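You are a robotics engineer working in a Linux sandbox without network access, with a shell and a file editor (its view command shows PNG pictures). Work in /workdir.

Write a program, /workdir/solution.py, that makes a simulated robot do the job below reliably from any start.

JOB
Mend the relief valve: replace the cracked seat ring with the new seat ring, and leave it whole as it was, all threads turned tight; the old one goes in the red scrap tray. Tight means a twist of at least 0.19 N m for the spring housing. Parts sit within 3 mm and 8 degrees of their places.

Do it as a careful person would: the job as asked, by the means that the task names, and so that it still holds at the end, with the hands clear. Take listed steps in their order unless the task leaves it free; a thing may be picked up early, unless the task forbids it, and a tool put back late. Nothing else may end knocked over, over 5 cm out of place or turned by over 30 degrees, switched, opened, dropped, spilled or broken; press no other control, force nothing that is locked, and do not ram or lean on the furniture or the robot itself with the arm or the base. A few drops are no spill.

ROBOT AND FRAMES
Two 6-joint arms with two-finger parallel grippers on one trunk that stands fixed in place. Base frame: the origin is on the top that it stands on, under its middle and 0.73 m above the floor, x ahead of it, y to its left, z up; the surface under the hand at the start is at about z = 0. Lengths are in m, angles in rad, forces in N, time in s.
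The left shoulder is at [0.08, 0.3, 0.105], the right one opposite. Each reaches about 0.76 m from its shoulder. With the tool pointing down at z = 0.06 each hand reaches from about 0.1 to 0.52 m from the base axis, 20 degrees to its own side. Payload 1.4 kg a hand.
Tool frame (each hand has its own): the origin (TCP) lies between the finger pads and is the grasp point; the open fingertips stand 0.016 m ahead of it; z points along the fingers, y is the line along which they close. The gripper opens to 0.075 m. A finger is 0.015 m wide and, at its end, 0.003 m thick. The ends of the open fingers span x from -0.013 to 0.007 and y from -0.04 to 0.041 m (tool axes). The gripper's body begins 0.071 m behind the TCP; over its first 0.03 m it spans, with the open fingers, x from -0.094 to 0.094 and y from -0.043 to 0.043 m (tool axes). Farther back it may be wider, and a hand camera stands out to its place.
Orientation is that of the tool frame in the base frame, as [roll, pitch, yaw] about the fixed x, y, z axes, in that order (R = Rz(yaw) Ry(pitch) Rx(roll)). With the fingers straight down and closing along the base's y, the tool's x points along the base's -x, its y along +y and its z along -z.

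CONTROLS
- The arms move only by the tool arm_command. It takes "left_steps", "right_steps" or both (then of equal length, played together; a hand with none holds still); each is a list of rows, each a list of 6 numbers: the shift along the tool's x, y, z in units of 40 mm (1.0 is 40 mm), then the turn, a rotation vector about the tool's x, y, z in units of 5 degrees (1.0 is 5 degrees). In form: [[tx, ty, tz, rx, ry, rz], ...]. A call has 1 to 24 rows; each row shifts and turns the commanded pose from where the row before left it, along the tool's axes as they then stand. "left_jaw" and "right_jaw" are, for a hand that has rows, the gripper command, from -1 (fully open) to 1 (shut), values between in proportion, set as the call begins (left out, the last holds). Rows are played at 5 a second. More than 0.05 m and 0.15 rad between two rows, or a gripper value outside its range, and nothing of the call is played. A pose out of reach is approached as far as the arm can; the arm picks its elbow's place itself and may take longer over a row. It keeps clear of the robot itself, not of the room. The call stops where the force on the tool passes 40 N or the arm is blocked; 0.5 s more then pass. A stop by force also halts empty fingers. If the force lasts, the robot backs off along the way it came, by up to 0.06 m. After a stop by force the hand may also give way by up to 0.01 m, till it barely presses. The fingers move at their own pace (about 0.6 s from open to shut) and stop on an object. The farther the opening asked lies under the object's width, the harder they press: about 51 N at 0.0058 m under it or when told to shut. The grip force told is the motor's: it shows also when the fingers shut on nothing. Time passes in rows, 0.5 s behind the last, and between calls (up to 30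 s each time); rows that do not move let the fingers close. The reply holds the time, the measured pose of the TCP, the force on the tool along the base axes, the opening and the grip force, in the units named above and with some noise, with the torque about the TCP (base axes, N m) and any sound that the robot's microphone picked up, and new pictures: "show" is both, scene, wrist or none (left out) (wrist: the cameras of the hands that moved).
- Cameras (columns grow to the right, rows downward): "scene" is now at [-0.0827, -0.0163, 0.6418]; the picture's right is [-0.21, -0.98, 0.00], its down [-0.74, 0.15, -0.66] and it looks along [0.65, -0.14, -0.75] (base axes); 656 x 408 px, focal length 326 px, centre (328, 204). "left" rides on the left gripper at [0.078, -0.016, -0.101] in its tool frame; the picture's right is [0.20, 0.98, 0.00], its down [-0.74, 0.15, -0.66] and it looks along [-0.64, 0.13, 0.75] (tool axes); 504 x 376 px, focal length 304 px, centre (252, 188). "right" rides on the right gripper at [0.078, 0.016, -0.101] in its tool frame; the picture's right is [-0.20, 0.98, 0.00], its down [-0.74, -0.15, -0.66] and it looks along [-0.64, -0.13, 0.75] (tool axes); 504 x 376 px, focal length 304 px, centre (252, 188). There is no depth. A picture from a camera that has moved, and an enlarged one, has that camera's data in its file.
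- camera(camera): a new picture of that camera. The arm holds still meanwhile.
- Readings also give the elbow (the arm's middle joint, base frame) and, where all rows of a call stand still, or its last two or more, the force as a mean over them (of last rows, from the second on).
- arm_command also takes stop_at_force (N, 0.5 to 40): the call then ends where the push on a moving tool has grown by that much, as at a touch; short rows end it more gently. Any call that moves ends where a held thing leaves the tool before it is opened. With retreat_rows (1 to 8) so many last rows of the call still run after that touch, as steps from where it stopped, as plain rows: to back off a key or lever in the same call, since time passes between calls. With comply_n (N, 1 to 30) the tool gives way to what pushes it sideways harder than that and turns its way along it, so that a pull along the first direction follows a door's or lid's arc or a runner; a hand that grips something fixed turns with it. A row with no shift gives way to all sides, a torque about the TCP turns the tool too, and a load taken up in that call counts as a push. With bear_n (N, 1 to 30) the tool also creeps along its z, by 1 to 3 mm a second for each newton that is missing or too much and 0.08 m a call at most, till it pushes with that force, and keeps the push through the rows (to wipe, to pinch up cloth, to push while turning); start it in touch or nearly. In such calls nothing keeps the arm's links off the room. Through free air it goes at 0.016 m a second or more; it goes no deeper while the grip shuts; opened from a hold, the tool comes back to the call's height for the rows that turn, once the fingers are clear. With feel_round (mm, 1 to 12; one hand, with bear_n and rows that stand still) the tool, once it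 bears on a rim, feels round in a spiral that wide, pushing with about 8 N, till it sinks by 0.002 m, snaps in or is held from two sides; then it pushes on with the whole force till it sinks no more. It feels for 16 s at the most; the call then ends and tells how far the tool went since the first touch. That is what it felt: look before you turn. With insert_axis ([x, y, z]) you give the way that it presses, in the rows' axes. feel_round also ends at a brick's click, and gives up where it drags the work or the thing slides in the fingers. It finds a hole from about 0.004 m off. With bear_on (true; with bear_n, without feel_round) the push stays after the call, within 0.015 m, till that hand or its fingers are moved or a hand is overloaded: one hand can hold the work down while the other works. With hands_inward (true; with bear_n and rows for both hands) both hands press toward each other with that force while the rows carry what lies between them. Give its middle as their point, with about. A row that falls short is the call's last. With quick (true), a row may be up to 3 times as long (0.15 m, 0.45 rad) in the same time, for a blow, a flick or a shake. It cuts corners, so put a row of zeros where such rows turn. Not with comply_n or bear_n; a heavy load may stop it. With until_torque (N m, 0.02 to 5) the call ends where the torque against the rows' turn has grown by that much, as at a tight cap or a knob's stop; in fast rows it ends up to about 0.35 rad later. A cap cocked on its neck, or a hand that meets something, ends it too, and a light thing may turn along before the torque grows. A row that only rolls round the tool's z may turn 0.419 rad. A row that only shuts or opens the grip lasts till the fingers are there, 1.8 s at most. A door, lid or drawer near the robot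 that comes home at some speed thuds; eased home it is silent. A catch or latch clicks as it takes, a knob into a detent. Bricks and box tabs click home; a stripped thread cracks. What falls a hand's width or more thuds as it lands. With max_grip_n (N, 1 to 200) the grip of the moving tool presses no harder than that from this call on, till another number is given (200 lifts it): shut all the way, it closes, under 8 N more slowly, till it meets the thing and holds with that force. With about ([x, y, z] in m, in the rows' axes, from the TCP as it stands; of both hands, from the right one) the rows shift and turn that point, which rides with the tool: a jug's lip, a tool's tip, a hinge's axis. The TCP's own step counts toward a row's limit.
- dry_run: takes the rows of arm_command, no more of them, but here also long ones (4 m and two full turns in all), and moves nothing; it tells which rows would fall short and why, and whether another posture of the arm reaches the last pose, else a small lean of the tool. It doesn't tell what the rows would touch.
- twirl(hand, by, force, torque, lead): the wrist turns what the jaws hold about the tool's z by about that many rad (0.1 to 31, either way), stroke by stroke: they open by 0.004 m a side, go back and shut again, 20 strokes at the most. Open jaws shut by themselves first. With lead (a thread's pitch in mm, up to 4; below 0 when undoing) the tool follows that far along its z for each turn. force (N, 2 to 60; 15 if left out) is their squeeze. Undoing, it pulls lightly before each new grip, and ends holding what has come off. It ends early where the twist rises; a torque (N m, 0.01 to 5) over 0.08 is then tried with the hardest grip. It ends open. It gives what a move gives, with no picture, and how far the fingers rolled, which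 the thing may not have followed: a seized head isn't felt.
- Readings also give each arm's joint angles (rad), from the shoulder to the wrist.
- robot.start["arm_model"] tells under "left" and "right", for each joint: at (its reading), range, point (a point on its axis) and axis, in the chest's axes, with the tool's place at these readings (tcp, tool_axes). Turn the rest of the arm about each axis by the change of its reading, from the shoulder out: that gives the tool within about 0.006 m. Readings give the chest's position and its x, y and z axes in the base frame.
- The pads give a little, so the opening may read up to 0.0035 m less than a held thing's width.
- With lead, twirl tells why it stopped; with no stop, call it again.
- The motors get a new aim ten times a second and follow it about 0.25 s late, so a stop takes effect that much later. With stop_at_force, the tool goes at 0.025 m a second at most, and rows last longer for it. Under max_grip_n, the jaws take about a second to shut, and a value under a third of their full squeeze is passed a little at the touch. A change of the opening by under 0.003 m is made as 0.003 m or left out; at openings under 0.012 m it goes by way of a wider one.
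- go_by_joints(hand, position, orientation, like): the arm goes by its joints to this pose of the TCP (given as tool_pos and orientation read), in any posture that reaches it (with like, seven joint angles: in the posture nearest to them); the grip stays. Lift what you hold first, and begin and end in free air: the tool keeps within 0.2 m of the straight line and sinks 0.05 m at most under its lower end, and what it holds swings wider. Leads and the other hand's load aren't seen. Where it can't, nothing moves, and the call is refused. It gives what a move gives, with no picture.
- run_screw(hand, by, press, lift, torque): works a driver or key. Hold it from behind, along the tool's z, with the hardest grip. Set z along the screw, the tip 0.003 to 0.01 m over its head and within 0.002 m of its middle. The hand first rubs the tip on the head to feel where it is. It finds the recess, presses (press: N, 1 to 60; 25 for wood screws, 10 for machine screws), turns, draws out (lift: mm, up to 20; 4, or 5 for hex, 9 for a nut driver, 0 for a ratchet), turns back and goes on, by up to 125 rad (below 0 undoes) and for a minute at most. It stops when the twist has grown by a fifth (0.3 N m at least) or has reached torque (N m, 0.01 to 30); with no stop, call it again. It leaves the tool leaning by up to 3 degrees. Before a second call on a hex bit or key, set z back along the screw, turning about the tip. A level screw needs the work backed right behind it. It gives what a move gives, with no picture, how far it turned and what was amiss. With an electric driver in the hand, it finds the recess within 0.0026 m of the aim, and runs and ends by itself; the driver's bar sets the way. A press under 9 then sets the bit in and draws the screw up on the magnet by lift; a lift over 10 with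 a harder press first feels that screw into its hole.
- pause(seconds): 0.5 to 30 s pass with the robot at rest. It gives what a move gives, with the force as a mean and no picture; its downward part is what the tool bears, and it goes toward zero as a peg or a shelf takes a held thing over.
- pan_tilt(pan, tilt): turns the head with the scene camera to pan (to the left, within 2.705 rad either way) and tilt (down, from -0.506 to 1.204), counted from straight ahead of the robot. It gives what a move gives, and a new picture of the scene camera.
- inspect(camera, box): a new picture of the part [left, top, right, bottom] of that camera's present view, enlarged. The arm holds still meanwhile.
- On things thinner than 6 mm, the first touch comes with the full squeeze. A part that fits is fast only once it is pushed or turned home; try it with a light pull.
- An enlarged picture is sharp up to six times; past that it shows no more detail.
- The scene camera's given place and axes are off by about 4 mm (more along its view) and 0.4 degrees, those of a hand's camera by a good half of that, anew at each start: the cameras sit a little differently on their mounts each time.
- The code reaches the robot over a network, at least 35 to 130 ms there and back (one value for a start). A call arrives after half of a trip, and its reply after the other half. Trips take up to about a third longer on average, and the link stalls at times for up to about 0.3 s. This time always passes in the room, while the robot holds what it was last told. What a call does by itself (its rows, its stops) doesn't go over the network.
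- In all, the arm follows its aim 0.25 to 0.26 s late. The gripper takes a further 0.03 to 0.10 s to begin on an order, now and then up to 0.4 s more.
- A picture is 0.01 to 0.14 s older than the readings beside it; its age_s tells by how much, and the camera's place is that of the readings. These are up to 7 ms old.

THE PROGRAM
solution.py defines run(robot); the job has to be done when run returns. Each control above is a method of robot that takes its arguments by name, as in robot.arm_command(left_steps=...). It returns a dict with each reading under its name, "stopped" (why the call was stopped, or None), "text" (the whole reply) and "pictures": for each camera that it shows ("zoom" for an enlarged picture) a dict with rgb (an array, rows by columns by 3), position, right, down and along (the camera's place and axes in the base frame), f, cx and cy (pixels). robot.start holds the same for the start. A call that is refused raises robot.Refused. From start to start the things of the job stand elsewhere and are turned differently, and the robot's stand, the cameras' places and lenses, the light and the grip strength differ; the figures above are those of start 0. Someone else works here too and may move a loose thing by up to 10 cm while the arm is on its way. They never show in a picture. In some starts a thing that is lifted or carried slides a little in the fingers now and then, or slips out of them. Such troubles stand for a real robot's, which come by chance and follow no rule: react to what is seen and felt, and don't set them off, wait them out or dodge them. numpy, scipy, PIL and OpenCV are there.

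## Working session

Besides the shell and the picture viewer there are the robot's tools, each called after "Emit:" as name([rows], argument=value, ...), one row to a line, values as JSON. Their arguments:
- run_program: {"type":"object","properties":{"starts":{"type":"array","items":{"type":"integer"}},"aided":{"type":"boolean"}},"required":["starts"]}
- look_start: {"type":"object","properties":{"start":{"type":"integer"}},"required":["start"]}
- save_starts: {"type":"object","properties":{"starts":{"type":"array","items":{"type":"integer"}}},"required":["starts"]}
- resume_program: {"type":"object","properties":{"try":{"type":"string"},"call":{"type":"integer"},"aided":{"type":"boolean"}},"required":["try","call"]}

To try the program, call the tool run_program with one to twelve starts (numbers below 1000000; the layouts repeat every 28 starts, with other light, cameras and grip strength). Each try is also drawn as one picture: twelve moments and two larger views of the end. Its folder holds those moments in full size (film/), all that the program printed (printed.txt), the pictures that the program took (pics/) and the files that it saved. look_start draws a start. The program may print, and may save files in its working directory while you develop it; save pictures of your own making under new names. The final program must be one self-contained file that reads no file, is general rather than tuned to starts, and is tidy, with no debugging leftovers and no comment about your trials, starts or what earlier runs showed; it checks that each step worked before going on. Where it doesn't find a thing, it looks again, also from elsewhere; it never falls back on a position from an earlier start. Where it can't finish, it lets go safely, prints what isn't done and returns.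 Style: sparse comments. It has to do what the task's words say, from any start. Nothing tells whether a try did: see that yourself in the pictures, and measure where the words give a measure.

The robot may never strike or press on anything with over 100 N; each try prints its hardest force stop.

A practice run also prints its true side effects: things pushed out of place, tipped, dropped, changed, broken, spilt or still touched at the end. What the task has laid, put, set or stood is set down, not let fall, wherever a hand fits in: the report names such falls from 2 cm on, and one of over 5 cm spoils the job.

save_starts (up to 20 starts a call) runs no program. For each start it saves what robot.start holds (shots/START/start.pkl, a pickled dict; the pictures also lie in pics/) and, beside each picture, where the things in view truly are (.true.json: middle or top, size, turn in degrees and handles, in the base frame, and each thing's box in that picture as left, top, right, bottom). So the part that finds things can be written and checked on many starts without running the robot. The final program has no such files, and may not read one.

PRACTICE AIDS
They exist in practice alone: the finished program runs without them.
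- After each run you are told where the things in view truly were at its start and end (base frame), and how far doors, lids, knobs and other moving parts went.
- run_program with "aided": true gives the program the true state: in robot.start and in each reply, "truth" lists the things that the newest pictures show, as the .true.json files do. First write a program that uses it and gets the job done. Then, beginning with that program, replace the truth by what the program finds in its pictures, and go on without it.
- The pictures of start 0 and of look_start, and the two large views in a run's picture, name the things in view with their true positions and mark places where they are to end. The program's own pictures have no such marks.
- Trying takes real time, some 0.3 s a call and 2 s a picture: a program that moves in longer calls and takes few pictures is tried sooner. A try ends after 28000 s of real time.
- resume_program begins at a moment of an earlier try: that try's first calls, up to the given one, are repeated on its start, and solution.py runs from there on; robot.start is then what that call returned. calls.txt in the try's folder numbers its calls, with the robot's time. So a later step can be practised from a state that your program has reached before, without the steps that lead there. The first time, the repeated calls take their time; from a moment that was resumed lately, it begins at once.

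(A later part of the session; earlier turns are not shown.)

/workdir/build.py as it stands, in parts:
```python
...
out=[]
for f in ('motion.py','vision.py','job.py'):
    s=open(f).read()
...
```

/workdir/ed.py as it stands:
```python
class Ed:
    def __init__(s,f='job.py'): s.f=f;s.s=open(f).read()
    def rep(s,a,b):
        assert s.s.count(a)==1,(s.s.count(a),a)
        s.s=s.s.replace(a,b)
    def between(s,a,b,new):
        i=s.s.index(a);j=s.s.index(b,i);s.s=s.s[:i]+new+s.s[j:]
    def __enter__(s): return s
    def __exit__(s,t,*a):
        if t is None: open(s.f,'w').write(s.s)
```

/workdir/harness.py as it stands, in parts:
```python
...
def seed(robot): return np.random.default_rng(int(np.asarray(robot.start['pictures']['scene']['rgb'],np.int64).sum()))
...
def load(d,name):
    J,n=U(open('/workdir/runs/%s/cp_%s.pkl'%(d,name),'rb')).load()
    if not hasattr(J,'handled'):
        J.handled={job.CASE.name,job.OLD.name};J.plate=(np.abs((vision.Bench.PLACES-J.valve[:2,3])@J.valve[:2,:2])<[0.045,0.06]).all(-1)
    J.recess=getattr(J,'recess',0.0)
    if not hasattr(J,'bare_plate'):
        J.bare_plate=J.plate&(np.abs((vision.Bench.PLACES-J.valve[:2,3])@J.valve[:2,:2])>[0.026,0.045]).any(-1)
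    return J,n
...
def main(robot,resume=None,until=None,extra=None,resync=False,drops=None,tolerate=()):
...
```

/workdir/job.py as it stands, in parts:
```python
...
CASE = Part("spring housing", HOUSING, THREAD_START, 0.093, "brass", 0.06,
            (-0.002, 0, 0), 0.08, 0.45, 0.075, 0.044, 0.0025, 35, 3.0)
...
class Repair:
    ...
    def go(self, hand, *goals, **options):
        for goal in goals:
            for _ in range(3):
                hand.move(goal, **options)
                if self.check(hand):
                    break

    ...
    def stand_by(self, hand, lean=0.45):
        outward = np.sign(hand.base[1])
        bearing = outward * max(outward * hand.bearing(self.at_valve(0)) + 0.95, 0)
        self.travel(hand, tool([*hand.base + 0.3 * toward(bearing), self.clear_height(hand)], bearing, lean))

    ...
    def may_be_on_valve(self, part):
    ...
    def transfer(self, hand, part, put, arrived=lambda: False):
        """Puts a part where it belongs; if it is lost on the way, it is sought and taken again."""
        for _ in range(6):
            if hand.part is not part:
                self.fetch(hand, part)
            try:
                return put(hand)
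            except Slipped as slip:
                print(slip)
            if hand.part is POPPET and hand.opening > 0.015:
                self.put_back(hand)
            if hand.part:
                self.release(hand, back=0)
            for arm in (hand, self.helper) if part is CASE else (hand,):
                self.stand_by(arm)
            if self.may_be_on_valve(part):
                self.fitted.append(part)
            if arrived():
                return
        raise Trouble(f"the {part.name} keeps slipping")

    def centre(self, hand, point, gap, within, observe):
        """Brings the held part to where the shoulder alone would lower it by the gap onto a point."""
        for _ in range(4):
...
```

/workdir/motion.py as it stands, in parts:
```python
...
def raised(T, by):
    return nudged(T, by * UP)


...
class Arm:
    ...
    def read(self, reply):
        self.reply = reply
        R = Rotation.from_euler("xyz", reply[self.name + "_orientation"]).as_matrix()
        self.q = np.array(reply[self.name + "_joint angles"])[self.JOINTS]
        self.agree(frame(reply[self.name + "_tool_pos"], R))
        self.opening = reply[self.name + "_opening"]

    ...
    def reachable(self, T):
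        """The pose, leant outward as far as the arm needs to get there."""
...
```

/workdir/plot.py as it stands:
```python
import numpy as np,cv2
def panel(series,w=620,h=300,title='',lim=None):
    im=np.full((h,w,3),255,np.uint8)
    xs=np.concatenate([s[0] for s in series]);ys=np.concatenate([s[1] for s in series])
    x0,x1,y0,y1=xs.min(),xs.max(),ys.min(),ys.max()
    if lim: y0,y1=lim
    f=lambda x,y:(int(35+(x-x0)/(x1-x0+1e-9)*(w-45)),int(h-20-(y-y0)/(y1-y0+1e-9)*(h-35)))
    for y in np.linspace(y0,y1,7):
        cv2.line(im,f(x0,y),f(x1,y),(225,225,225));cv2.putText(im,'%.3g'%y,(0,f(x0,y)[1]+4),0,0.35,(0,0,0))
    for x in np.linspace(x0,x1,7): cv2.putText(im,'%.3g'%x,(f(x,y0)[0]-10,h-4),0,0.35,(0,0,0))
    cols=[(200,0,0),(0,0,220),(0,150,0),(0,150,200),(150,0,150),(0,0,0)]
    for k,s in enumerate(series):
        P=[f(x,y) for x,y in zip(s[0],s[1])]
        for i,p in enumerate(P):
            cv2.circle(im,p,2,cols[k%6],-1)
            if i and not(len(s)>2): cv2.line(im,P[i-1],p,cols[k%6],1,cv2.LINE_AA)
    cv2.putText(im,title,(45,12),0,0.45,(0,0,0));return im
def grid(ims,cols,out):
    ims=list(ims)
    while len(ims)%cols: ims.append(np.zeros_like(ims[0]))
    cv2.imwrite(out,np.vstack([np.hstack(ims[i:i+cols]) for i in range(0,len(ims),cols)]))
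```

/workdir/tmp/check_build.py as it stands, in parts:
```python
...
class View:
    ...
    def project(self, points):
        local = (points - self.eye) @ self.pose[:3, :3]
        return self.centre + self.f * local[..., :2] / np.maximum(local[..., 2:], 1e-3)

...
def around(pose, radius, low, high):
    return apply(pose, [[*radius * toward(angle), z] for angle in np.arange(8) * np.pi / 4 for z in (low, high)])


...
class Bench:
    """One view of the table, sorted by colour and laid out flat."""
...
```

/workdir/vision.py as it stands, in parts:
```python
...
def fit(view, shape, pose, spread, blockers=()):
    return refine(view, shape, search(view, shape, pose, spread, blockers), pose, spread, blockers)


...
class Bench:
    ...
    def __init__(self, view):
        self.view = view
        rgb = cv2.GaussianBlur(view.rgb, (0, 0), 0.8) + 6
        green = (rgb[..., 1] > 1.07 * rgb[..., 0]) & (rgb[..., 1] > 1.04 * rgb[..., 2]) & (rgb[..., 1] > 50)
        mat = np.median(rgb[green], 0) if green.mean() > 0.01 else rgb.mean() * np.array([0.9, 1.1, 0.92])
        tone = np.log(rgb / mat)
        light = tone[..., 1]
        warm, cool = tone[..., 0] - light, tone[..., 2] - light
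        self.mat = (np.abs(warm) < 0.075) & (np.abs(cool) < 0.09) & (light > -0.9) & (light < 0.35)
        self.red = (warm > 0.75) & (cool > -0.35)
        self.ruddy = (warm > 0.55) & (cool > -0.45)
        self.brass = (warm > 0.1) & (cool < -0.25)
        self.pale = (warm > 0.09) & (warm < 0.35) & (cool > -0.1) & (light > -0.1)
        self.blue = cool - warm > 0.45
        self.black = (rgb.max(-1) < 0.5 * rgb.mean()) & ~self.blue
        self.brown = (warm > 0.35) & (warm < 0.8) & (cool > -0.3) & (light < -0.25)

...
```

```bash
cd /workdir; sed -n '/== remove_poppet/,$p' runs/076_start3523/log.txt | cut -c1-170 | head -40; python - <<'E'
import pickle,numpy as np,sys
np.set_printoptions(precision=3,suppress=True,linewidth=170)
M=pickle.load(open('runs/076_start3523/mot.pkl','rb'))
for m in M:
    if 98<=m['n']<=124: print(m['n'],m['h'],m['pose'][:3,3],'z',m['pose'][:3,2],'op %.1f'%(m['op']*1e3),m['grip'],m['F'])
E
cat ov.py
```

```text
[96 228] == remove_poppet
[97 229] choose [ 0.33 -0.02  0.07] swing 0.00 lean 0.60 merit 3.0
[100 234]   fit016 see_seated.s sup 0.92 [ 2.1  3.2  0.3  2.7 -3.3  6. ]
[100 234]   fit017 see_seated sup 0.86 [ 0.1 -0.2 -0.1 -1.8 -1.2 -0.1]
[100 234] seated [ 0.09 -0.15 -0.12 -1.79 -1.15 -0.06] True
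[101 234]   fit018 sight_boss.s sup 0.92 [-0.1  0.   0.2  0.1 -0.3  0.3]
[103 236]   fit019 sight_boss.s sup 0.89 [ 0.1  1.  -0.5  1.   0.1  1.2]
[108 242]   fit020 sight_boss.s sup 0.93 [-0.5 -0.6  0.5 -1.4 -0.6 -1.3]
[109 242]   fit021 see_held sup 0.86 [-0.1  0.2  0.3 -1.7 -3.1  0. ]
[109 242] held [ 1.12 -0.12  9.2 ] axis [-0.56 -0.   -0.83] op 27.0
[111 244]   fit022 see_held sup 0.84 [-0.  -0.1 -0.2 -3.9 -4.9 -0. ]
[111 244] held [ 1.01 -0.07  9.18] axis [-0.55 -0.   -0.83] op 27.0
[111 244] lift risen 10.7 slid [-0.11  0.05 -0.02 -2.06 -8.06  0.08] op 27.0
[114 248]   fit023 see_held sup 0.44 [ -0.4   0.3  -5.7 -35.4 -30.9   0.1]
[114 248]   fit024 see_held sup 0.54 [   6.3   -7.     0.7 -140.2 -116.9   -0.3]
[114 248] held [ 1.01 -0.07  9.18] axis [-0.55 -0.   -0.83] op 25.0
[114 248] the poppet and spring slipped out of the fingers
[119 256]   SOUND heard: thud
[120 258] choose [ 0.33 -0.02  0.07] swing 0.00 lean 0.60 merit 3.0
[124 263]   fit025 see_seated.s sup 0.82 [ 0.3 -0.1  0.   0.2 -0.4  0.3]
[124 263]   fit026 see_seated sup 0.14 [ -1.    0.4  -2.   -4.3 -25.5  -0.3]
[124 263] seated [ -0.97   0.45  -2.03  -4.28 -25.49  -0.3 ] False
[128 268]   fit027 find sup 0.30 [ 9.8 -9.6  0.4  0.   0.   0. ]
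[131 271]   fit028 find sup 0.10 [1.1 4.2 0.1 0.  0.  0. ]
[136 277]   fit029 find sup 0.19 [-1.4 -2.8 -0.2  0.   0.   0. ]
[142 285]   fit030 find sup 0.31 [ 9.3 -3.2  0.4  0.   0.   0. ]
[145 287]   fit031 find sup 0.27 [ 9.4 -8.7  0.5  0.   0.   0. ]
[145 287] Traceback (most recent call last):
  File "/workdir/harness.py", line 109, in main
    try: getattr(J,st)()
         ~~~~~~~~~~~~~^^
  File "/workdir/job.py", line 867, in remove_poppet
    self.transfer(self.helper, POPPET, self.hold_poppet)
    ~~~~~~~~~~~~~^^^^^^^^^^^^^^^^^^^^^^^^^^^^^^^^^^^^^^^
  File "/workdir/job.py", line 554, in transfer
    self.fetch(hand, part)
    ~~~~~~~~~~^^^^^^^^^^^^
  File "/workdir/job.py", line 524, in fetch
    if self.pick_up(hand, part, turn):
       ~~~~~~~~~~~~^^^^^^^^^^^^^^^^^^
98 left [0.301 0.007 0.165] z [ 0.359 -0.424 -0.832] op 50.0 0.0 [-2.0, 3.6, -1.5]
99 left [0.302 0.007 0.123] z [ 0.357 -0.43  -0.829] op 50.0 0.1 [-1.5, -0.8, 0.7]
102 left [ 0.322 -0.013  0.085] z [ 0.361 -0.428 -0.829] op 50.0 0.0 [-3.3, 2.4, -0.1]
104 left [ 0.322 -0.014  0.084] z [ 0.361 -0.434 -0.826] op 50.0 0.1 [1.4, -2.8, 1.2]
105 left [ 0.322 -0.015  0.083] z [ 0.363 -0.434 -0.824] op 50.0 0.0 [-0.3, -0.5, 1.1]
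106 left [ 0.322 -0.015  0.083] z [ 0.363 -0.434 -0.824] op 50.0 0.1 [-2.2, 1.3, -1.9]
107 left [ 0.322 -0.015  0.083] z [ 0.361 -0.436 -0.824] op 27.0 14.3 [-0.2, 0.7, 0.1]
110 left [ 0.323 -0.014  0.093] z [ 0.359 -0.428 -0.829] op 27.0 14.8 [0.1, -0.6, -4.0]
112 left [ 0.325 -0.018  0.127] z [ 0.367 -0.44  -0.819] op 25.0 14.6 [1.0, -0.9, -1.5]
113 left [ 0.325 -0.018  0.127] z [ 0.368 -0.441 -0.819] op 25.0 14.4 [0.3, -0.2, -1.7]
115 left [ 0.325 -0.018  0.124] z [ 0.375 -0.451 -0.81 ] op 25.0 15.0 [3.6, -4.1, 2.4]
116 left [ 0.325 -0.018  0.124] z [ 0.376 -0.451 -0.81 ] op 25.0 15.0 [-0.1, 1.1, 0.5]
117 left [ 0.325 -0.018  0.124] z [ 0.376 -0.451 -0.809] op 50.0 0.0 [-0.1, -0.4, 0.6]
118 left [ 0.325 -0.017  0.136] z [ 0.373 -0.446 -0.813] op 50.0 0.0 [-0.3, 0.1, -3.4]
119 left [0.358 0.322 0.14 ] z [ 0.439  0.025 -0.898] op 50.0 0.1 [3.9, -1.1, 1.2]
121 left [0.357 0.322 0.166] z [ 0.438  0.027 -0.899] op 50.0 0.0 [-3.4, -1.3, -3.7]
122 left [0.303 0.008 0.164] z [ 0.362 -0.427 -0.829] op 50.0 0.2 [-3.1, 3.4, -2.3]
123 left [0.303 0.007 0.122] z [ 0.362 -0.435 -0.825] op 50.0 0.2 [-0.5, -1.5, 3.2]
import sys,glob,cv2,numpy as np
from plot import grid
def cell(f,w=500,h=380):
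    im=cv2.imread(f);s=min(w/im.shape[1],h/im.shape[0]);im=cv2.resize(im,None,fx=s,fy=s,interpolation=cv2.INTER_AREA)
    o=np.zeros((h,w,3),np.uint8);o[:im.shape[0],:im.shape[1]]=im[:h,:w];cv2.putText(o,f.split('/')[1]+' '+f.split('/')[-1],(3,h-6),0,.45,(0,255,255));return o
fs=[]
for a in sys.argv[1:]:
    if ':' in a:
        d,ns=a.split(':');d=glob.glob('runs/'+d+'*')[0] if not glob.glob('runs/'+d) else 'runs/'+d
        for n in ns.split(','):
            lo,*hi=map(int,n.split('-'));fs+=[f for k in range(lo,(hi or [lo])[0]+1) for f in glob.glob('%s/ov/%03d.jpg'%(d,k))]
    else: fs.append(a)
c=2 if len(fs)<=4 else 3 if len(fs)<=9 else 4
grid([cell(f,*{2:(900,680),3:(640,480),4:(480,365)}[c]) for f in fs],c,'tmp/m.png')
```

```bash
cd /workdir; ls runs/076_start3523/pics | grep png | sed -n 18,40p | tr '\n' ' '; python ov.py 076_start3523:22-24,26
```

```text
105_zoom.png 109_zoom.png 114_zoom.png 120_zoom.png 124_scene.png 127_zoom.png 128_zoom.png 130_zoom.png 136_zoom.png 137_zoom.png 139_zoom.png 142_zoom.png 149_scene.png 153_zoom.png 156_scene.png 157_zoom.png 159_right.png 160_zoom.png 162_right.png 164_right.png 165_zoom.png 167_right.png 170_scene.png 
```

View /workdir/tmp/m.png

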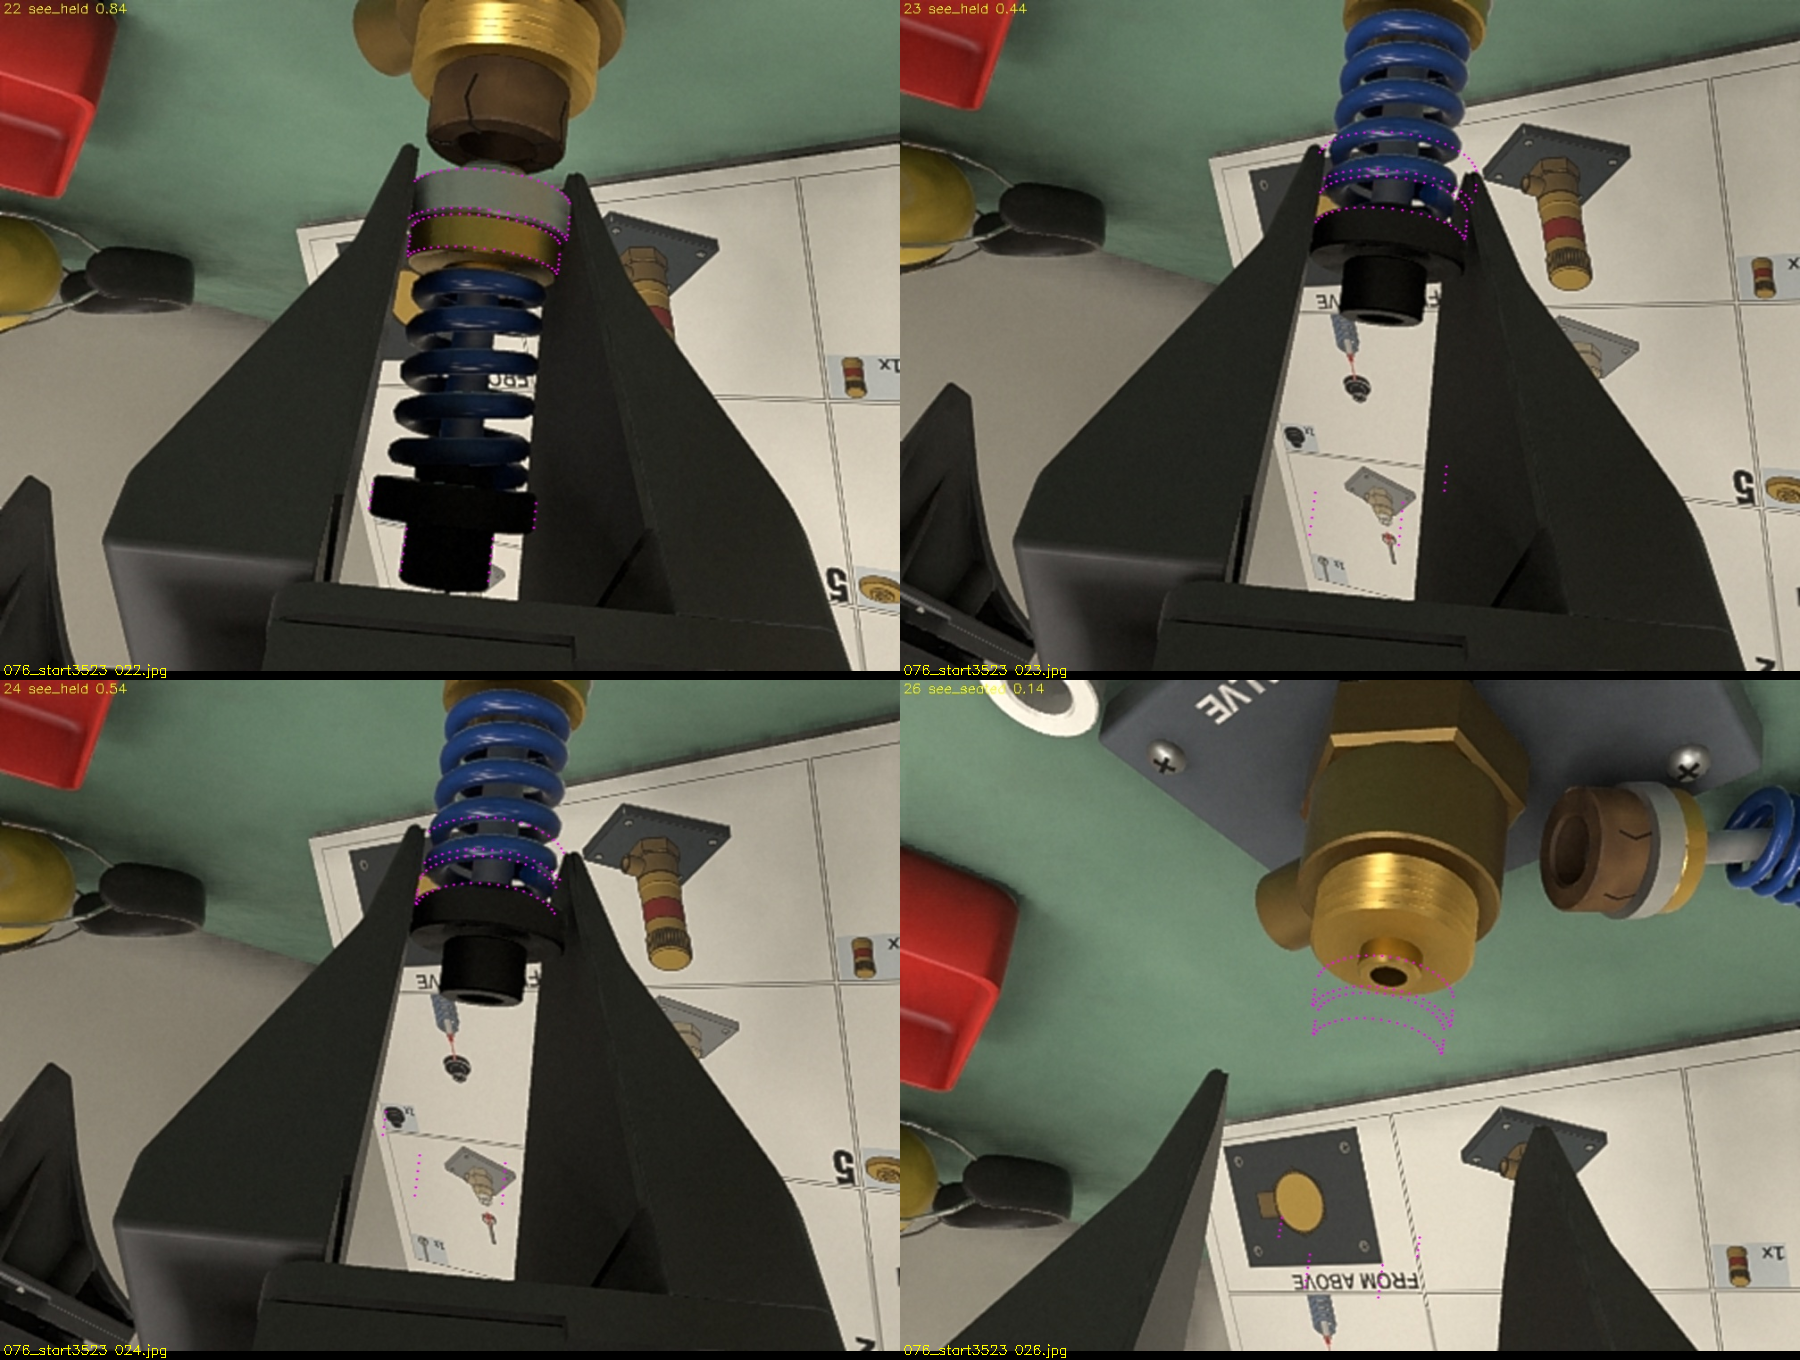

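```bash
cd /workdir; python - <<'E'
from ed import Ed
with Ed('job.py') as e:
    e.rep('''            for arm in (hand, self.helper) if part is CASE else (hand,):
                self.stand_by(arm)
            if self.may_be_on_valve(part):
                self.fitted.append(part)
''','''            self.fitted.append(part)
            self.go(hand, hand.reachable(raised(hand.pose, 0.025)))
            for arm in (hand, self.helper) if part is CASE else (hand,):
                self.stand_by(arm)
            if not self.may_be_on_valve(part):
                self.fitted.remove(part)
''')
E
for s in 3518 3525; do sed -n '/DROP/,$p' runs/076_start$s/log.txt | grep -v "see_held\|held \[" | cut -c1-150 | grep -A28 "DROP" | tail -42; echo; done; grep -l "slipped out" runs/0[4-7]*/log.txt | while read f; do if ! grep -q DROP $f; then echo $f $(grep "slipped out" $f | cut -c1-60); fi; done
```

```text
[134 272] DROP ['scrap_old_ring', 'cracked seat ring'] at [237.93 -10.12 122.9 ]
[135 273]   SOUND heard: thud
[137 278] the cracked seat ring slipped out of the fingers
[143 284]   fit029 find sup 0.38 [-6.1  3.7 -0.3  0.   0.   0. ]
[144 284]   fit030 find sup 0.25 [  0.8 -10.5   0.    0.    0.    0. ]
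[145 284]   fit031 find sup 0.36 [6.1 4.5 0.6 0.  0.  0. ]
[146 284]   fit032 find sup 0.66 [-8.2 -4.8 -0.2  0.   0.   0. ]
[150 287]   fit033 find sup 0.36 [6.8 2.8 0.5 0.  0.  0. ]
[151 287]   fit034 find sup 0.67 [-8.3 -2.8 -0.2  0.   0.   0. ]
[153 290] choose [ 0.24 -0.01  0.  ] swing -0.80 lean 0.15 merit -1.2
[156 295]   fit035 close_in sup 0.54 [-0.3 -1.   0.5  0.   0.   0. ]
[158 297]   fit036 close_in sup 0.38 [-0.1 -0.6  0.4  0.   0.   0. ]
[160 298]   fit037 close_in sup 0.29 [-0.   0.  -0.4  0.   0.   0. ]
[165 305]   fit038 find sup 0.37 [8.3 2.7 0.6 0.  0.  0. ]
[166 305]   fit039 find sup 0.71 [-8.3 -2.8 -0.2  0.   0.   0. ]
[168 307] choose [ 0.24 -0.01  0.  ] swing -0.80 lean 0.15 merit -1.2
[171 312]   fit040 close_in sup 0.56 [-0.7 -0.6  0.9  0.   0.   0. ]
[173 314]   fit041 close_in sup 0.38 [ 1.  -1.2 -1.   0.   0.   0. ]
[175 316]   fit042 close_in sup 0.22 [-0.6 -0.4 -0.3  0.   0.   0. ]
[180 322]   fit043 find sup 0.35 [8.1 2.6 0.7 0.  0.  0. ]
[181 322]   fit044 find sup 0.72 [-8.2 -2.8 -0.2  0.   0.   0. ]
[183 325] choose [ 0.24 -0.01  0.  ] swing -0.80 lean 0.15 merit -1.2
[186 330]   fit045 close_in sup 0.54 [ 1.2 -1.6  0.2  0.   0.   0. ]
[188 332]   fit046 close_in sup 0.39 [-1.1 -0.  -0.1  0.   0.   0. ]
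[190 333]   fit047 close_in sup 0.27 [ 0.2  0.1 -0.5  0.   0.   0. ]
[195 339]   fit048 find sup 0.37 [8.1 2.6 0.6 0.  0.  0. ]
[196 339]   fit049 find sup 0.71 [-8.3 -2.8 -0.2  0.   0.   0. ]
[198 342] choose [ 0.24 -0.01  0.  ] swing 0.80 lean 0.30 merit -1.6
[201 348]   fit050 close_in sup 0.99 [-1.6  1.3  0.5  0.   0.   0. ]

[193 310] == fit_new_ring
[196 312]   fit044 find sup 0.88 [ 0.6 -0.4 -0.1  0.   0.   0. ]
[197 312]   fit045 find sup 0.24 [ 7.8 -0.3  0.4  0.   0.   0. ]
[198 312]   fit046 find sup 0.15 [5.1 8.2 0.6 0.  0.  0. ]
[199 312]   fit047 find sup 0.26 [8.6 1.8 0.5 0.  0.  0. ]
[202 315]   fit048 find sup 0.07 [4.4 1.6 0.4 0.  0.  0. ]
[203 315]   fit049 find sup 0.93 [-1.5  0.9 -0.3  0.   0.   0. ]
[205 320] choose [0.23 0.09 0.  ] swing 0.00 lean 0.30 merit 3.0
[208 324]   fit050 close_in sup 0.97 [-0.4 -2.2  1.5  0.   0.   0. ]
[210 326]   fit051 close_in sup 0.89 [-1.2 -0.4 -0.2  0.   0.   0. ]
[212 328]   fit052 close_in sup 0.87 [-0.8  0.2 -0.2  0.   0.   0. ]
[221 336] lift risen 11.7 slid [-0.24  0.05  0.33  1.91 -5.04 -1.07] op 24.1
[221 336] choose [0.33 0.18 0.06] swing 0.00 lean 0.28 merit 3.0
[223 338] DROP ['fit_new_ring', 'new seat ring'] at [253.67  93.66 119.85]
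[224 340]   SOUND heard: thud
[226 344] the new seat ring slipped out of the fingers
[232 351]   fit055 find sup 0.31 [1.3 1.2 0.  0.  0.  0. ]
[233 351]   fit056 find sup 0.31 [-0.4  2.6  0.1  0.   0.   0. ]
[234 351]   fit057 find sup 0.83 [ 0.6  0.8 -0.1  0.   0.   0. ]
[235 351]   fit058 find sup 0.22 [ 7.9 -0.3  0.5  0.   0.   0. ]
[236 351]   fit059 find sup 0.22 [4.9 9.5 0.7 0.  0.  0. ]
[237 351]   fit060 find sup 0.22 [ 1.8 -1.7 -0.   0.   0.   0. ]
[238 351]   fit061 find sup 0.65 [ -2.5   1.2  -0.9 -29.1 180.8 184.8]
[238 351]   fit062 find sup 0.63 [  -1.8   -1.2   -0.9  -59.   170.1 -249. ]
[239 351]   fit063 find sup 0.64 [   0.9   -8.     0.9  -22.2    3.3 -158.9]
[239 351]   fit064 find sup 0.69 [   2.4   -5.5    1.1  -52.3    8.5 -144.8]
[242 354]   fit065 find sup 0.29 [1.3 1.3 0.  0.  0.  0. ]
[243 354]   fit066 find sup 0.31 [0.3 2.8 0.1 0.  0.  0. ]
[244 354]   fit067 find sup 0.82 [ 0.7  0.8 -0.1  0.   0.   0. ]
[245 354]   fit068 find sup 0.24 [ 7.8 -0.3  0.4  0.   0.   0. ]
[246 354]   fit069 find sup 0.19 [4.8 7.8 0.6 0.  0.  0. ]
[247 354]   fit070 find sup 0.25 [ 0.4 -4.4 -0.   0.   0.   0. ]
[248 354]   fit071 find sup 0.61 [ -2.5   1.3  -0.9 -29.  181.1 198.3]
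[248 354]   fit072 find sup 0.61 [  -1.7   -1.1   -0.9  -61.8  169.4 -232.9]
[249 354]   fit073 find sup 0.60 [  0.4  -6.3   0.5 -43.5  19.  284.9]
[250 354]   fit074 find sup 0.65 [  -3.7    1.    -0.2  -10.4 -251.2  -56.6]
[251 354]   fit075 find sup 0.70 [  -1.8  -12.2   -0.3   36.     8.2 -404.9]
[253 359] Traceback (most recent call last):
  File "/workdir/harness.py", line 109, in main
    try: getattr(J,st)()
         ~~~~~~~~~~~~~^^
  File "/workdir/job.py", line 874, in fit_new_ring

runs/055_start226/log.txt [83 203] the spring housing slipped out of the fingers
runs/057_start265/log.txt [234 356] the spring housing slipped out of the fingers
runs/059_start255/log.txt [99 212] the spring housing slipped out of the fingers
runs/065_start3024/log.txt [90 210] the spring housing slipped out of the fingers
runs/076_start3523/log.txt [114 248] the poppet and spring slipped out of the fingers
```

```bash
cd /workdir; python ov.py 076_start3525:57,64,75 076_start3518:34-37,50,51
```

```text
(no output)
```

View /workdir/tmp/m.png

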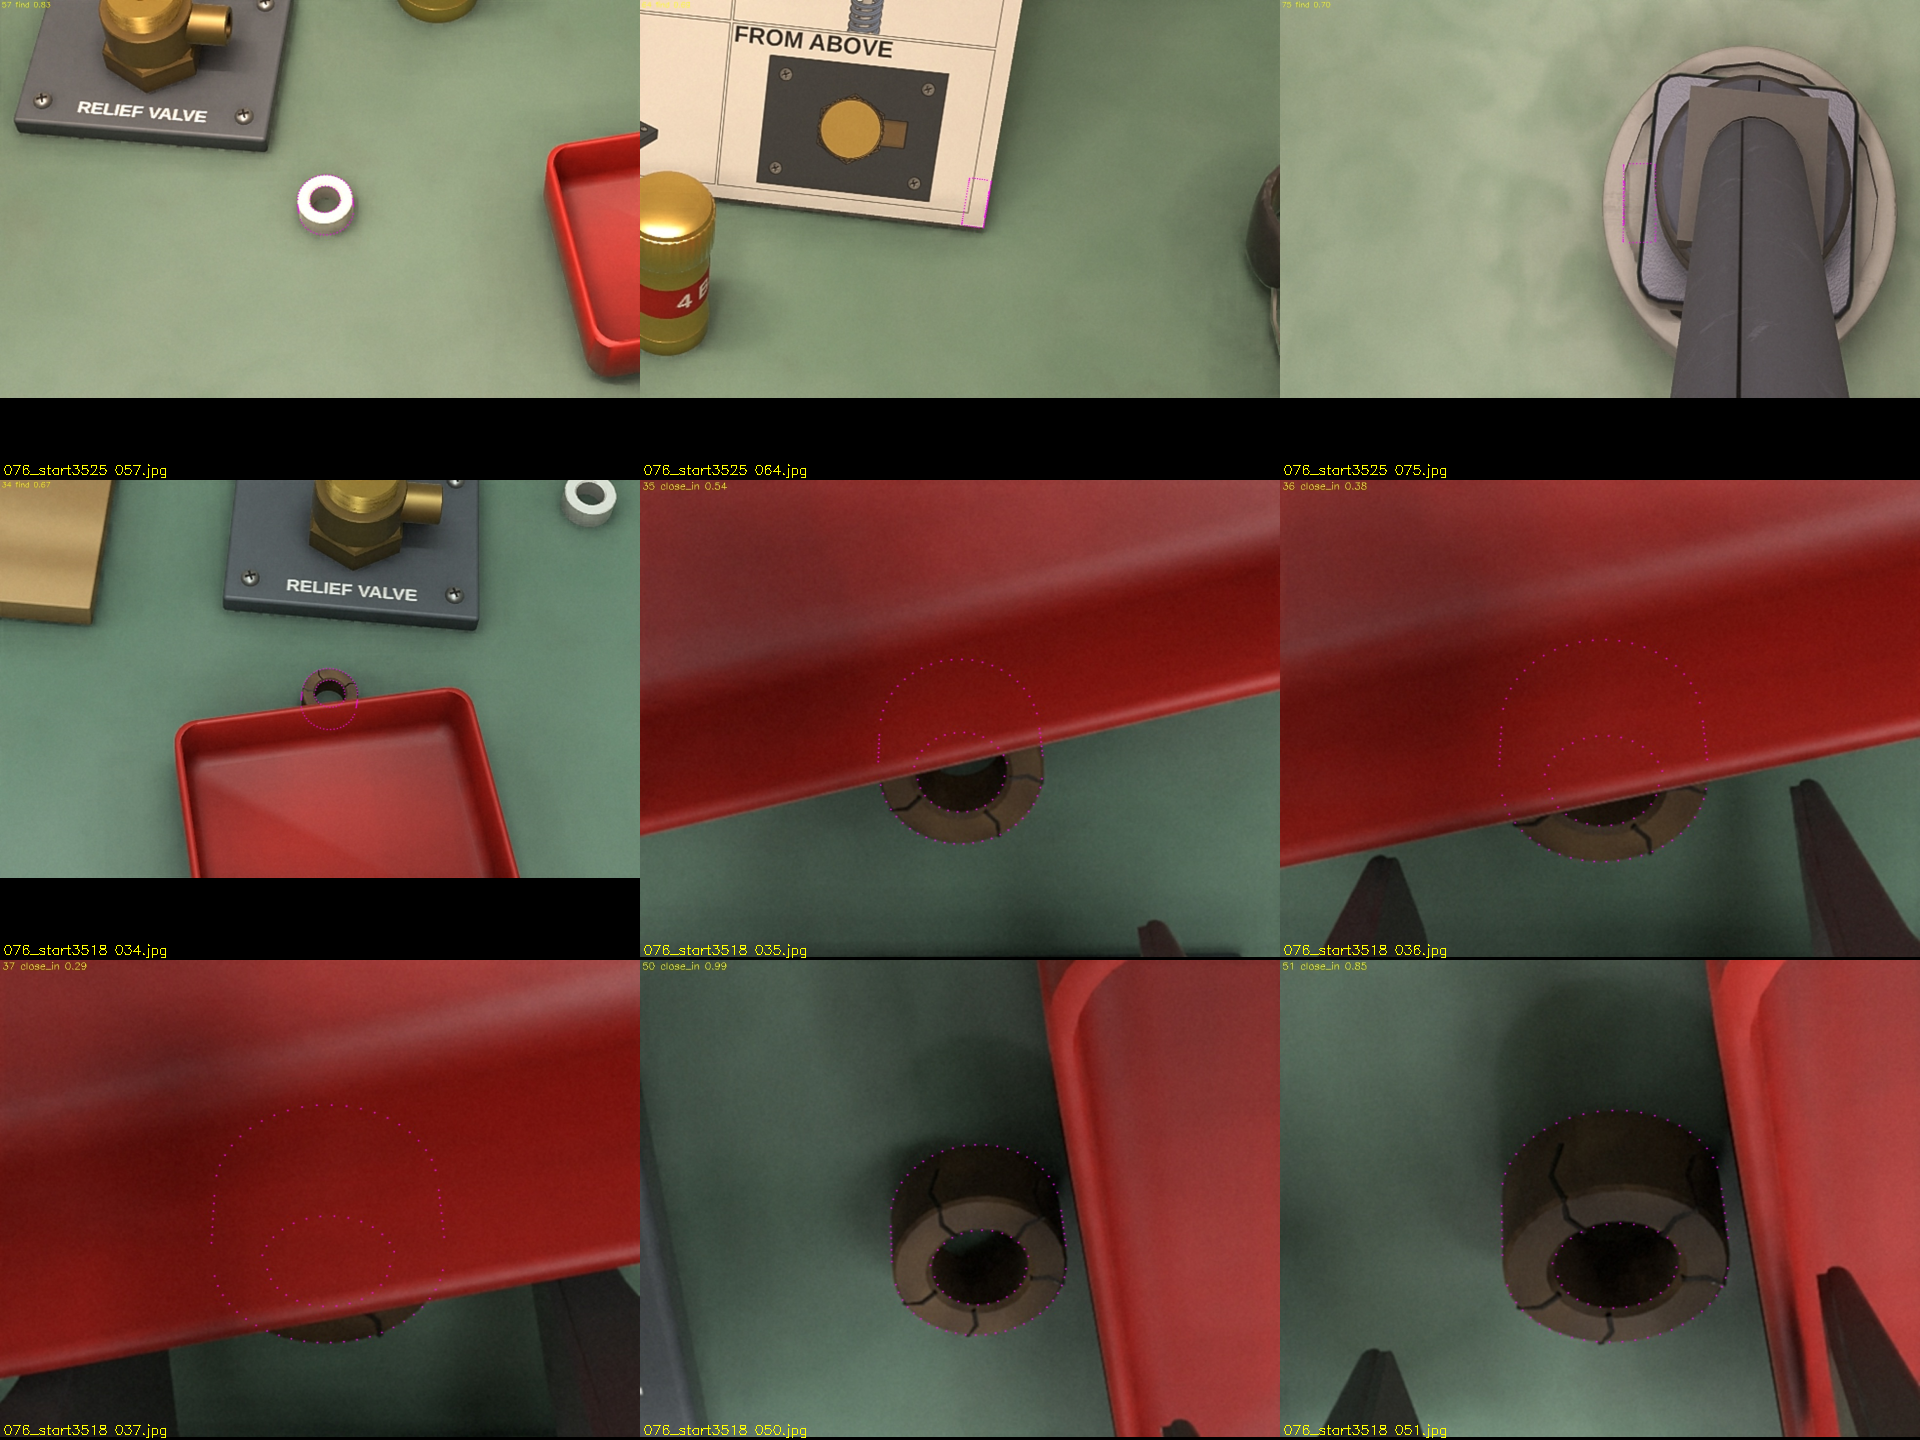

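```bash
cd /workdir; cat > t_pale.py <<'E'
import glob,pickle,json,re,sys,numpy as np,cv2
from job import *
np.set_printoptions(precision=2,suppress=True,linewidth=170)
def view_of(d,n):
    rows=[l.split() for l in open(d+'/calls.txt') if l[0].isdigit()]
    k=sum(1 for r in rows if int(r[0])<=n)
    return k
out=[]
for d in sorted(glob.glob('runs/0[5-7]*_start*')):
    try: log=open(d+'/log.txt').read()
    except: continue
    if '== fit_new_ring' not in log: continue
    part=log.split('== fit_new_ring')[1].split('choose')[0]
    fits=[(int(a),float(b)) for a,b in re.findall(r'fit(\d+) find sup ([\d.]+)',part)]
    pics={}
    for n,s in fits:
        if s<0.75: continue
        try: (vw,),pose,spread,seen,call=pickle.load(open(d+'/ov/%03d.pkl'%n,'rb'))
        except Exception as e: continue
        if not pics:
            for j in glob.glob(d+'/pics/*zoom.json'):
                m=json.load(open(j));pics[j]=m
        best=min(pics,key=lambda j:abs(pics[j]['f']-vw[1])+abs(pics[j]['cx']-0.5-vw[2][0])+abs(pics[j]['cy']-0.5-vw[2][1]))
        m=dict(pics[best],rgb=cv2.imread(best[:-5]+'.png')[:,:,::-1])
        v=View(m);v.pose=vw[0]
        out.append((d,n,s,best,v.pose,seen))
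pickle.dump(out,open('tmp/pale.pkl','wb'));print(len(out))
E
python t_pale.py; cat > t_pale2.py <<'E'
import pickle,json,cv2,numpy as np
from job import *
np.set_printoptions(precision=2,suppress=True,linewidth=170)
res=[]
for d,n,s,best,pose,seen in pickle.load(open('tmp/pale.pkl','rb')):
    v=View(dict(json.load(open(best)),rgb=cv2.imread(best[:-5]+'.png')[:,:,::-1]));v.pose=pose
    px=np.clip(v.project(around(seen,0.01,0.007,0.011)),0,v.size-1).astype(int)
    b=Bench(v);sh=b.pale[px[:,1],px[:,0]].mean()
    res.append((sh,d,n,s,np.median(v.rgb[px[:,1],px[:,0]],0),np.median(v.rgb[b.mat],0)))
res.sort(key=lambda r:r[0])
for r in res[:14]: print('%.2f'%r[0],*r[1:])
print(np.percentile([r[0] for r in res],[5,25,50]))
E
python t_pale2.py
```

```text
94
0.06 runs/076_start3525 44 0.88 [255.  254.5 251. ] [154. 167. 135.]
0.75 runs/076_start3525 49 0.93 [232.5 225.5 212. ] [118. 133. 108.]
0.88 runs/059_start308 32 0.75 [239.  231.  211.5] [109. 133. 106.]
0.88 runs/070_start3024 36 0.76 [220.5 215.5 204.5] [ 97. 122. 102.]
0.88 runs/075_start3512 74 0.88 [253.  241.  222.5] [114. 136. 112.]
0.88 runs/076_start3528 32 0.78 [255.  254.  237.5] [129. 154. 124.]
0.94 runs/051_start196 32 0.76 [244.  241.  222.5] [115. 139. 111.]
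0.94 runs/051_start208 32 0.84 [237.  227.5 201.5] [106. 129. 101.]
0.94 runs/055_start224 32 0.78 [242.  245.5 240.5] [113. 143. 122.]
0.94 runs/055_start233 33 0.97 [238. 218. 197.] [108. 122.  96.]
0.94 runs/055_start234 29 0.89 [246.  235.  215.5] [110. 133. 106.]
0.94 runs/056_start224 1 0.76 [233.5 234.  227.5] [105. 133. 114.]
0.94 runs/057_start264 32 0.88 [229.5 229.  223. ] [123. 145. 120.]
0.94 runs/057_start280 32 0.76 [244. 247. 246.] [121. 150. 129.]
[0.88 1.   1.  ]
```

```bash
cd /workdir; cat > t_mat.py <<'E'
import glob,cv2,numpy as np,re
np.set_printoptions(precision=3,suppress=True,linewidth=170)
seen={};rows=[]
for d in sorted(glob.glob('runs/*_start*'))+sorted(glob.glob('shots/*')):
    s=re.findall(r'(\d+)$',d)[0]
    if s in seen: continue
    fs=glob.glob(d+'/pics/000_*.png')
    if not fs: continue
    seen[s]=1
    for f in fs:
        rgb=cv2.GaussianBlur(cv2.imread(f)[:,:,::-1].astype(np.float32),(0,0),0.8)+6
        r,g,b=rgb.transpose(2,0,1)
        m=(g>1.08*np.sqrt(r*b))&(g>r)&(g>b)&(g>50)
        old=(g>1.07*r)&(g>1.04*b)&(g>50)
        if m.mean()<0.03: continue
        c=np.median(rgb[m],0);rows.append((c[1]/c[0],c[1]/c[2],c[1]/np.sqrt(c[0]*c[2]),c[1],m.mean(),old.mean(),f))
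A=np.array([r[:6] for r in rows]);print(len(seen),len(rows))
print(np.percentile(A,[0,1,5,50,95,99,100],axis=0))
for k in (0,1):
    for i in np.argsort(A[:,k])[:6]: print(A[i],rows[i][6])
E
python t_mat.py
```

```text
196 588
[[  1.044   1.008   1.122  79.356   0.05    0.001]
 [  1.1     1.086   1.151  96.3     0.241   0.227]
 [  1.129   1.125   1.165 102.448   0.268   0.258]
 [  1.189   1.202   1.196 127.672   0.405   0.396]
 [  1.262   1.27    1.224 158.417   0.572   0.563]
 [  1.301   1.302   1.231 170.354   0.612   0.6  ]
 [  1.384   1.329   1.239 178.644   0.636   0.613]]
[  1.044   1.267   1.15  137.153   0.377   0.015] runs/048_start140/pics/000_scene.png
[  1.064   1.281   1.168 128.135   0.264   0.081] runs/064_start2031/pics/000_scene.png
[  1.064   1.284   1.169 128.805   0.265   0.081] runs/065_start3025/pics/000_scene.png
[  1.08    1.283   1.177 135.358   0.503   0.294] runs/055_start226/pics/000_left.png
[  1.097   1.214   1.154 128.072   0.331   0.277] runs/055_start235/pics/000_scene.png
[  1.099   1.247   1.171 134.854   0.267   0.227] runs/076_start3525/pics/000_scene.png
[ 1.248  1.008  1.122 81.451  0.05   0.001] runs/065_start3024/pics/000_right.png
[  1.251   1.056   1.149 160.254   0.389   0.312] runs/075_start3511/pics/000_scene.png
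[  1.319   1.071   1.188 151.515   0.424   0.415] runs/049_start169/pics/000_scene.png
[  1.253   1.074   1.16  129.202   0.372   0.366] runs/048_start146/pics/000_scene.png
[  1.232   1.08    1.154 156.067   0.354   0.352] runs/071_start3503/pics/000_scene.png
[  1.361   1.086   1.216 115.616   0.526   0.506] shots/1036/pics/000_right.png
```

```bash
cd /workdir; cp vision.py old/vision_076.py; python - <<'E'
from ed import Ed
with Ed('vision.py') as e:
    e.rep('''        green = (rgb[..., 1] > 1.07 * rgb[..., 0]) & (rgb[..., 1] > 1.04 * rgb[..., 2]) & (rgb[..., 1] > 50)
''','''        r, g, b = np.log(rgb).transpose(2, 0, 1)
        green = (np.abs(2 * g - r - b - 0.35) < 0.16) & (np.abs(r - b) < 0.35) & (rgb[..., 1] > 50)
        glaring = (rgb.min(-1) > 210) & (rgb.max(-1) > 255)
''')
    e.rep('''(cool > -0.1) & (light > -0.1)
''','''(cool > -0.1) & (light > -0.1) | glaring
''')
E
python t_pale2.py | head -5; cat > t_mat2.py <<'E'
import glob,cv2,numpy as np,re,random
np.set_printoptions(precision=3,suppress=True,linewidth=170)
fs=glob.glob('runs/07[0-6]*/pics/*.png')+glob.glob('runs/048_start140/pics/*.png')+glob.glob('runs/065_start302[45]/pics/*.png');random.seed(0);random.shuffle(fs);rows=[]
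for f in fs[:2500]:
    rgb=cv2.GaussianBlur(cv2.imread(f)[::2,::2,::-1].astype(np.float32),(0,0),0.5)+6
    old=(rgb[..., 1] > 1.07 * rgb[..., 0]) & (rgb[..., 1] > 1.04 * rgb[..., 2]) & (rgb[..., 1] > 50)
    r, g, b = np.log(rgb).transpose(2, 0, 1)
    new = (np.abs(2 * g - r - b - 0.35) < 0.16) & (np.abs(r - b) < 0.35) & (rgb[..., 1] > 50)
    m=[np.median(rgb[k],0) if k.mean()>0.01 else rgb.mean()*np.array([0.9,1.1,0.92]) for k in (old,new)]
    t=np.log(m[1]/m[0]);rows.append((t[0]-t[1],t[2]-t[1],t[1],old.mean(),new.mean(),f))
A=np.array([r[:5] for r in rows]);print(np.percentile(A,[0,1,5,50,95,99,100],axis=0))
for i in np.argsort(-np.abs(A[:,:2]).max(1))[:14]: print(A[i],rows[i][5])
E
python t_mat2.py
```

```text
0.75 runs/076_start3525 49 0.93 [232.5 225.5 212. ] [118. 133. 108.]
0.88 runs/059_start308 32 0.75 [239.  231.  211.5] [109. 133. 106.]
0.88 runs/070_start3024 36 0.76 [220.5 215.5 204.5] [ 97. 122. 102.]
0.88 runs/075_start3512 74 0.88 [253.  241.  222.5] [114. 136. 112.]
0.88 runs/076_start3528 32 0.78 [255.  254.  237.5] [129. 154. 124.]
[[-0.055 -0.022 -0.834  0.     0.   ]
 [-0.029 -0.003 -0.039  0.     0.   ]
 [-0.001 -0.001 -0.008  0.116  0.148]
 [ 0.    -0.    -0.001  0.39   0.394]
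 [ 0.003  0.001  0.007  0.752  0.771]
 [ 0.017  0.189  0.113  0.894  0.898]
 [ 0.099  0.203  0.856  0.979  0.98 ]]
[-0.026  0.203  0.136  0.002  0.071] runs/065_start3024/pics/140_zoom.png
[-0.027  0.203  0.132  0.001  0.089] runs/065_start3024/pics/145_zoom.png
[-0.019  0.202  0.123  0.001  0.076] runs/065_start3024/pics/153_zoom.png
[-0.019  0.201  0.017  0.002  0.029] runs/065_start3024/pics/149_zoom.png
[-0.027  0.201  0.202  0.006  0.337] runs/070_start3024/pics/271_zoom.png
[-0.037  0.2    0.277  0.     0.228] runs/065_start3024/pics/222_zoom.png
[-0.029  0.199  0.172  0.001  0.129] runs/065_start3024/pics/155_zoom.png
[-0.033  0.198  0.203  0.006  0.388] runs/070_start3024/pics/124_zoom.png
[-0.036  0.198  0.174  0.008  0.429] runs/070_start3024/pics/267_zoom.png
[-0.031  0.197  0.234  0.005  0.386] runs/070_start3024/pics/118_zoom.png
[-0.031  0.197  0.256  0.004  0.357] runs/070_start3024/pics/276_zoom.png
[-0.034  0.196  0.178  0.009  0.424] runs/065_start3024/pics/183_zoom.png
[-0.029  0.194  0.26   0.002  0.099] runs/065_start3024/pics/168_zoom.png
[-0.034  0.194  0.28   0.002  0.142] runs/065_start3024/pics/162_zoom.png
```

```bash
cd /workdir; cat >> t_mat2.py <<'E'
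print('new lost')
for i in np.argsort(A[:,4]-A[:,3])[:6]: print(A[i],rows[i][5])
print('light')
for i in np.argsort(-np.abs(A[:,2]))[:8]: print(A[i],rows[i][5])
print('warm')
for i in np.argsort(-np.abs(A[:,0]))[:6]: print(A[i],rows[i][5])
E
python t_mat2.py | sed -n '/new lost/,$p'
```

```text
new lost
[-0.019 -0.004  0.094  0.307  0.22 ] runs/075_start3513/pics/383_zoom.png
[-0.02  -0.003  0.09   0.28   0.203] runs/075_start3513/pics/356_zoom.png
[-0.006 -0.001  0.057  0.287  0.223] runs/075_start3513/pics/272_zoom.png
[-0.002 -0.001  0.012  0.884  0.828] runs/070_start3021/pics/205_zoom.png
[0.002 0.002 0.014 0.346 0.295] runs/070_start3027/pics/289_zoom.png
[-0.001 -0.002  0.02   0.513  0.468] runs/070_start24/pics/338_zoom.png
light
[-0.035 -0.022  0.856  0.33   0.286] runs/075_start3503/pics/355_zoom.png
[ 0.099  0.021 -0.834  0.24   0.31 ] runs/074_start3505/pics/227_zoom.png
[ 0.064 -0.022 -0.604  0.245  0.301] runs/074_start3505/pics/316_zoom.png
[ 0.009 -0.016 -0.326  0.24   0.394] runs/074_start3500/pics/144_zoom.png
[ 0.016  0.003 -0.313  0.142  0.253] runs/075_start3510/pics/150_zoom.png
[-0.034  0.194  0.28   0.002  0.142] runs/065_start3024/pics/162_zoom.png
[-0.037  0.2    0.277  0.     0.228] runs/065_start3024/pics/222_zoom.png
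[-0.038  0.189  0.267  0.001  0.057] runs/065_start3024/pics/164_zoom.png
warm
[ 0.099  0.021 -0.834  0.24   0.31 ] runs/074_start3505/pics/227_zoom.png
[ 0.064 -0.022 -0.604  0.245  0.301] runs/074_start3505/pics/316_zoom.png
[-0.055 -0.005  0.17   0.299  0.271] runs/075_start3503/pics/363_zoom.png
[-0.049 -0.004  0.19   0.285  0.255] runs/075_start3503/pics/347_zoom.png
[ 0.041  0.161 -0.019  0.003  0.106] runs/070_start3024/pics/203_zoom.png
[-0.039  0.186  0.043  0.001  0.17 ] runs/070_start3024/pics/281_zoom.png
```

```bash
cd /workdir; sed -i 's/(np.abs(r - b) < 0.35) & (rgb\[..., 1\] > 50)/(np.abs(r - b) < 0.35) \& (rgb[..., 1] > 60)/' vision.py; python t_mat2.py | sed -n '1,7p;/^light/,$p'; cat > solution.py <<'E'
import sys; sys.path.insert(0,'/workdir')
import harness
def run(robot): harness.main(robot,resume=('076_start3523','remove_housing'))
E
```

```text
[[-0.055 -0.022 -0.834  0.     0.   ]
 [-0.029 -0.003 -0.039  0.     0.   ]
 [-0.001 -0.001 -0.008  0.116  0.148]
 [ 0.    -0.    -0.001  0.39   0.394]
 [ 0.003  0.001  0.007  0.752  0.771]
 [ 0.017  0.189  0.113  0.894  0.898]
 [ 0.099  0.203  0.856  0.979  0.98 ]]
light
[-0.035 -0.022  0.856  0.33   0.286] runs/075_start3503/pics/355_zoom.png
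[ 0.099  0.021 -0.834  0.24   0.31 ] runs/074_start3505/pics/227_zoom.png
[ 0.064 -0.022 -0.604  0.245  0.301] runs/074_start3505/pics/316_zoom.png
[ 0.009 -0.016 -0.326  0.24   0.394] runs/074_start3500/pics/144_zoom.png
[ 0.016  0.003 -0.313  0.142  0.253] runs/075_start3510/pics/150_zoom.png
[-0.034  0.194  0.28   0.002  0.142] runs/065_start3024/pics/162_zoom.png
[-0.037  0.2    0.277  0.     0.228] runs/065_start3024/pics/222_zoom.png
[-0.038  0.189  0.267  0.001  0.057] runs/065_start3024/pics/164_zoom.png
warm
[ 0.099  0.021 -0.834  0.24   0.31 ] runs/074_start3505/pics/227_zoom.png
[ 0.064 -0.022 -0.604  0.245  0.301] runs/074_start3505/pics/316_zoom.png
[-0.055 -0.005  0.17   0.299  0.271] runs/075_start3503/pics/363_zoom.png
[-0.049 -0.004  0.19   0.285  0.255] runs/075_start3503/pics/347_zoom.png
[ 0.041  0.161 -0.019  0.003  0.106] runs/070_start3024/pics/203_zoom.png
[-0.039  0.186  0.043  0.001  0.17 ] runs/070_start3024/pics/281_zoom.png
```

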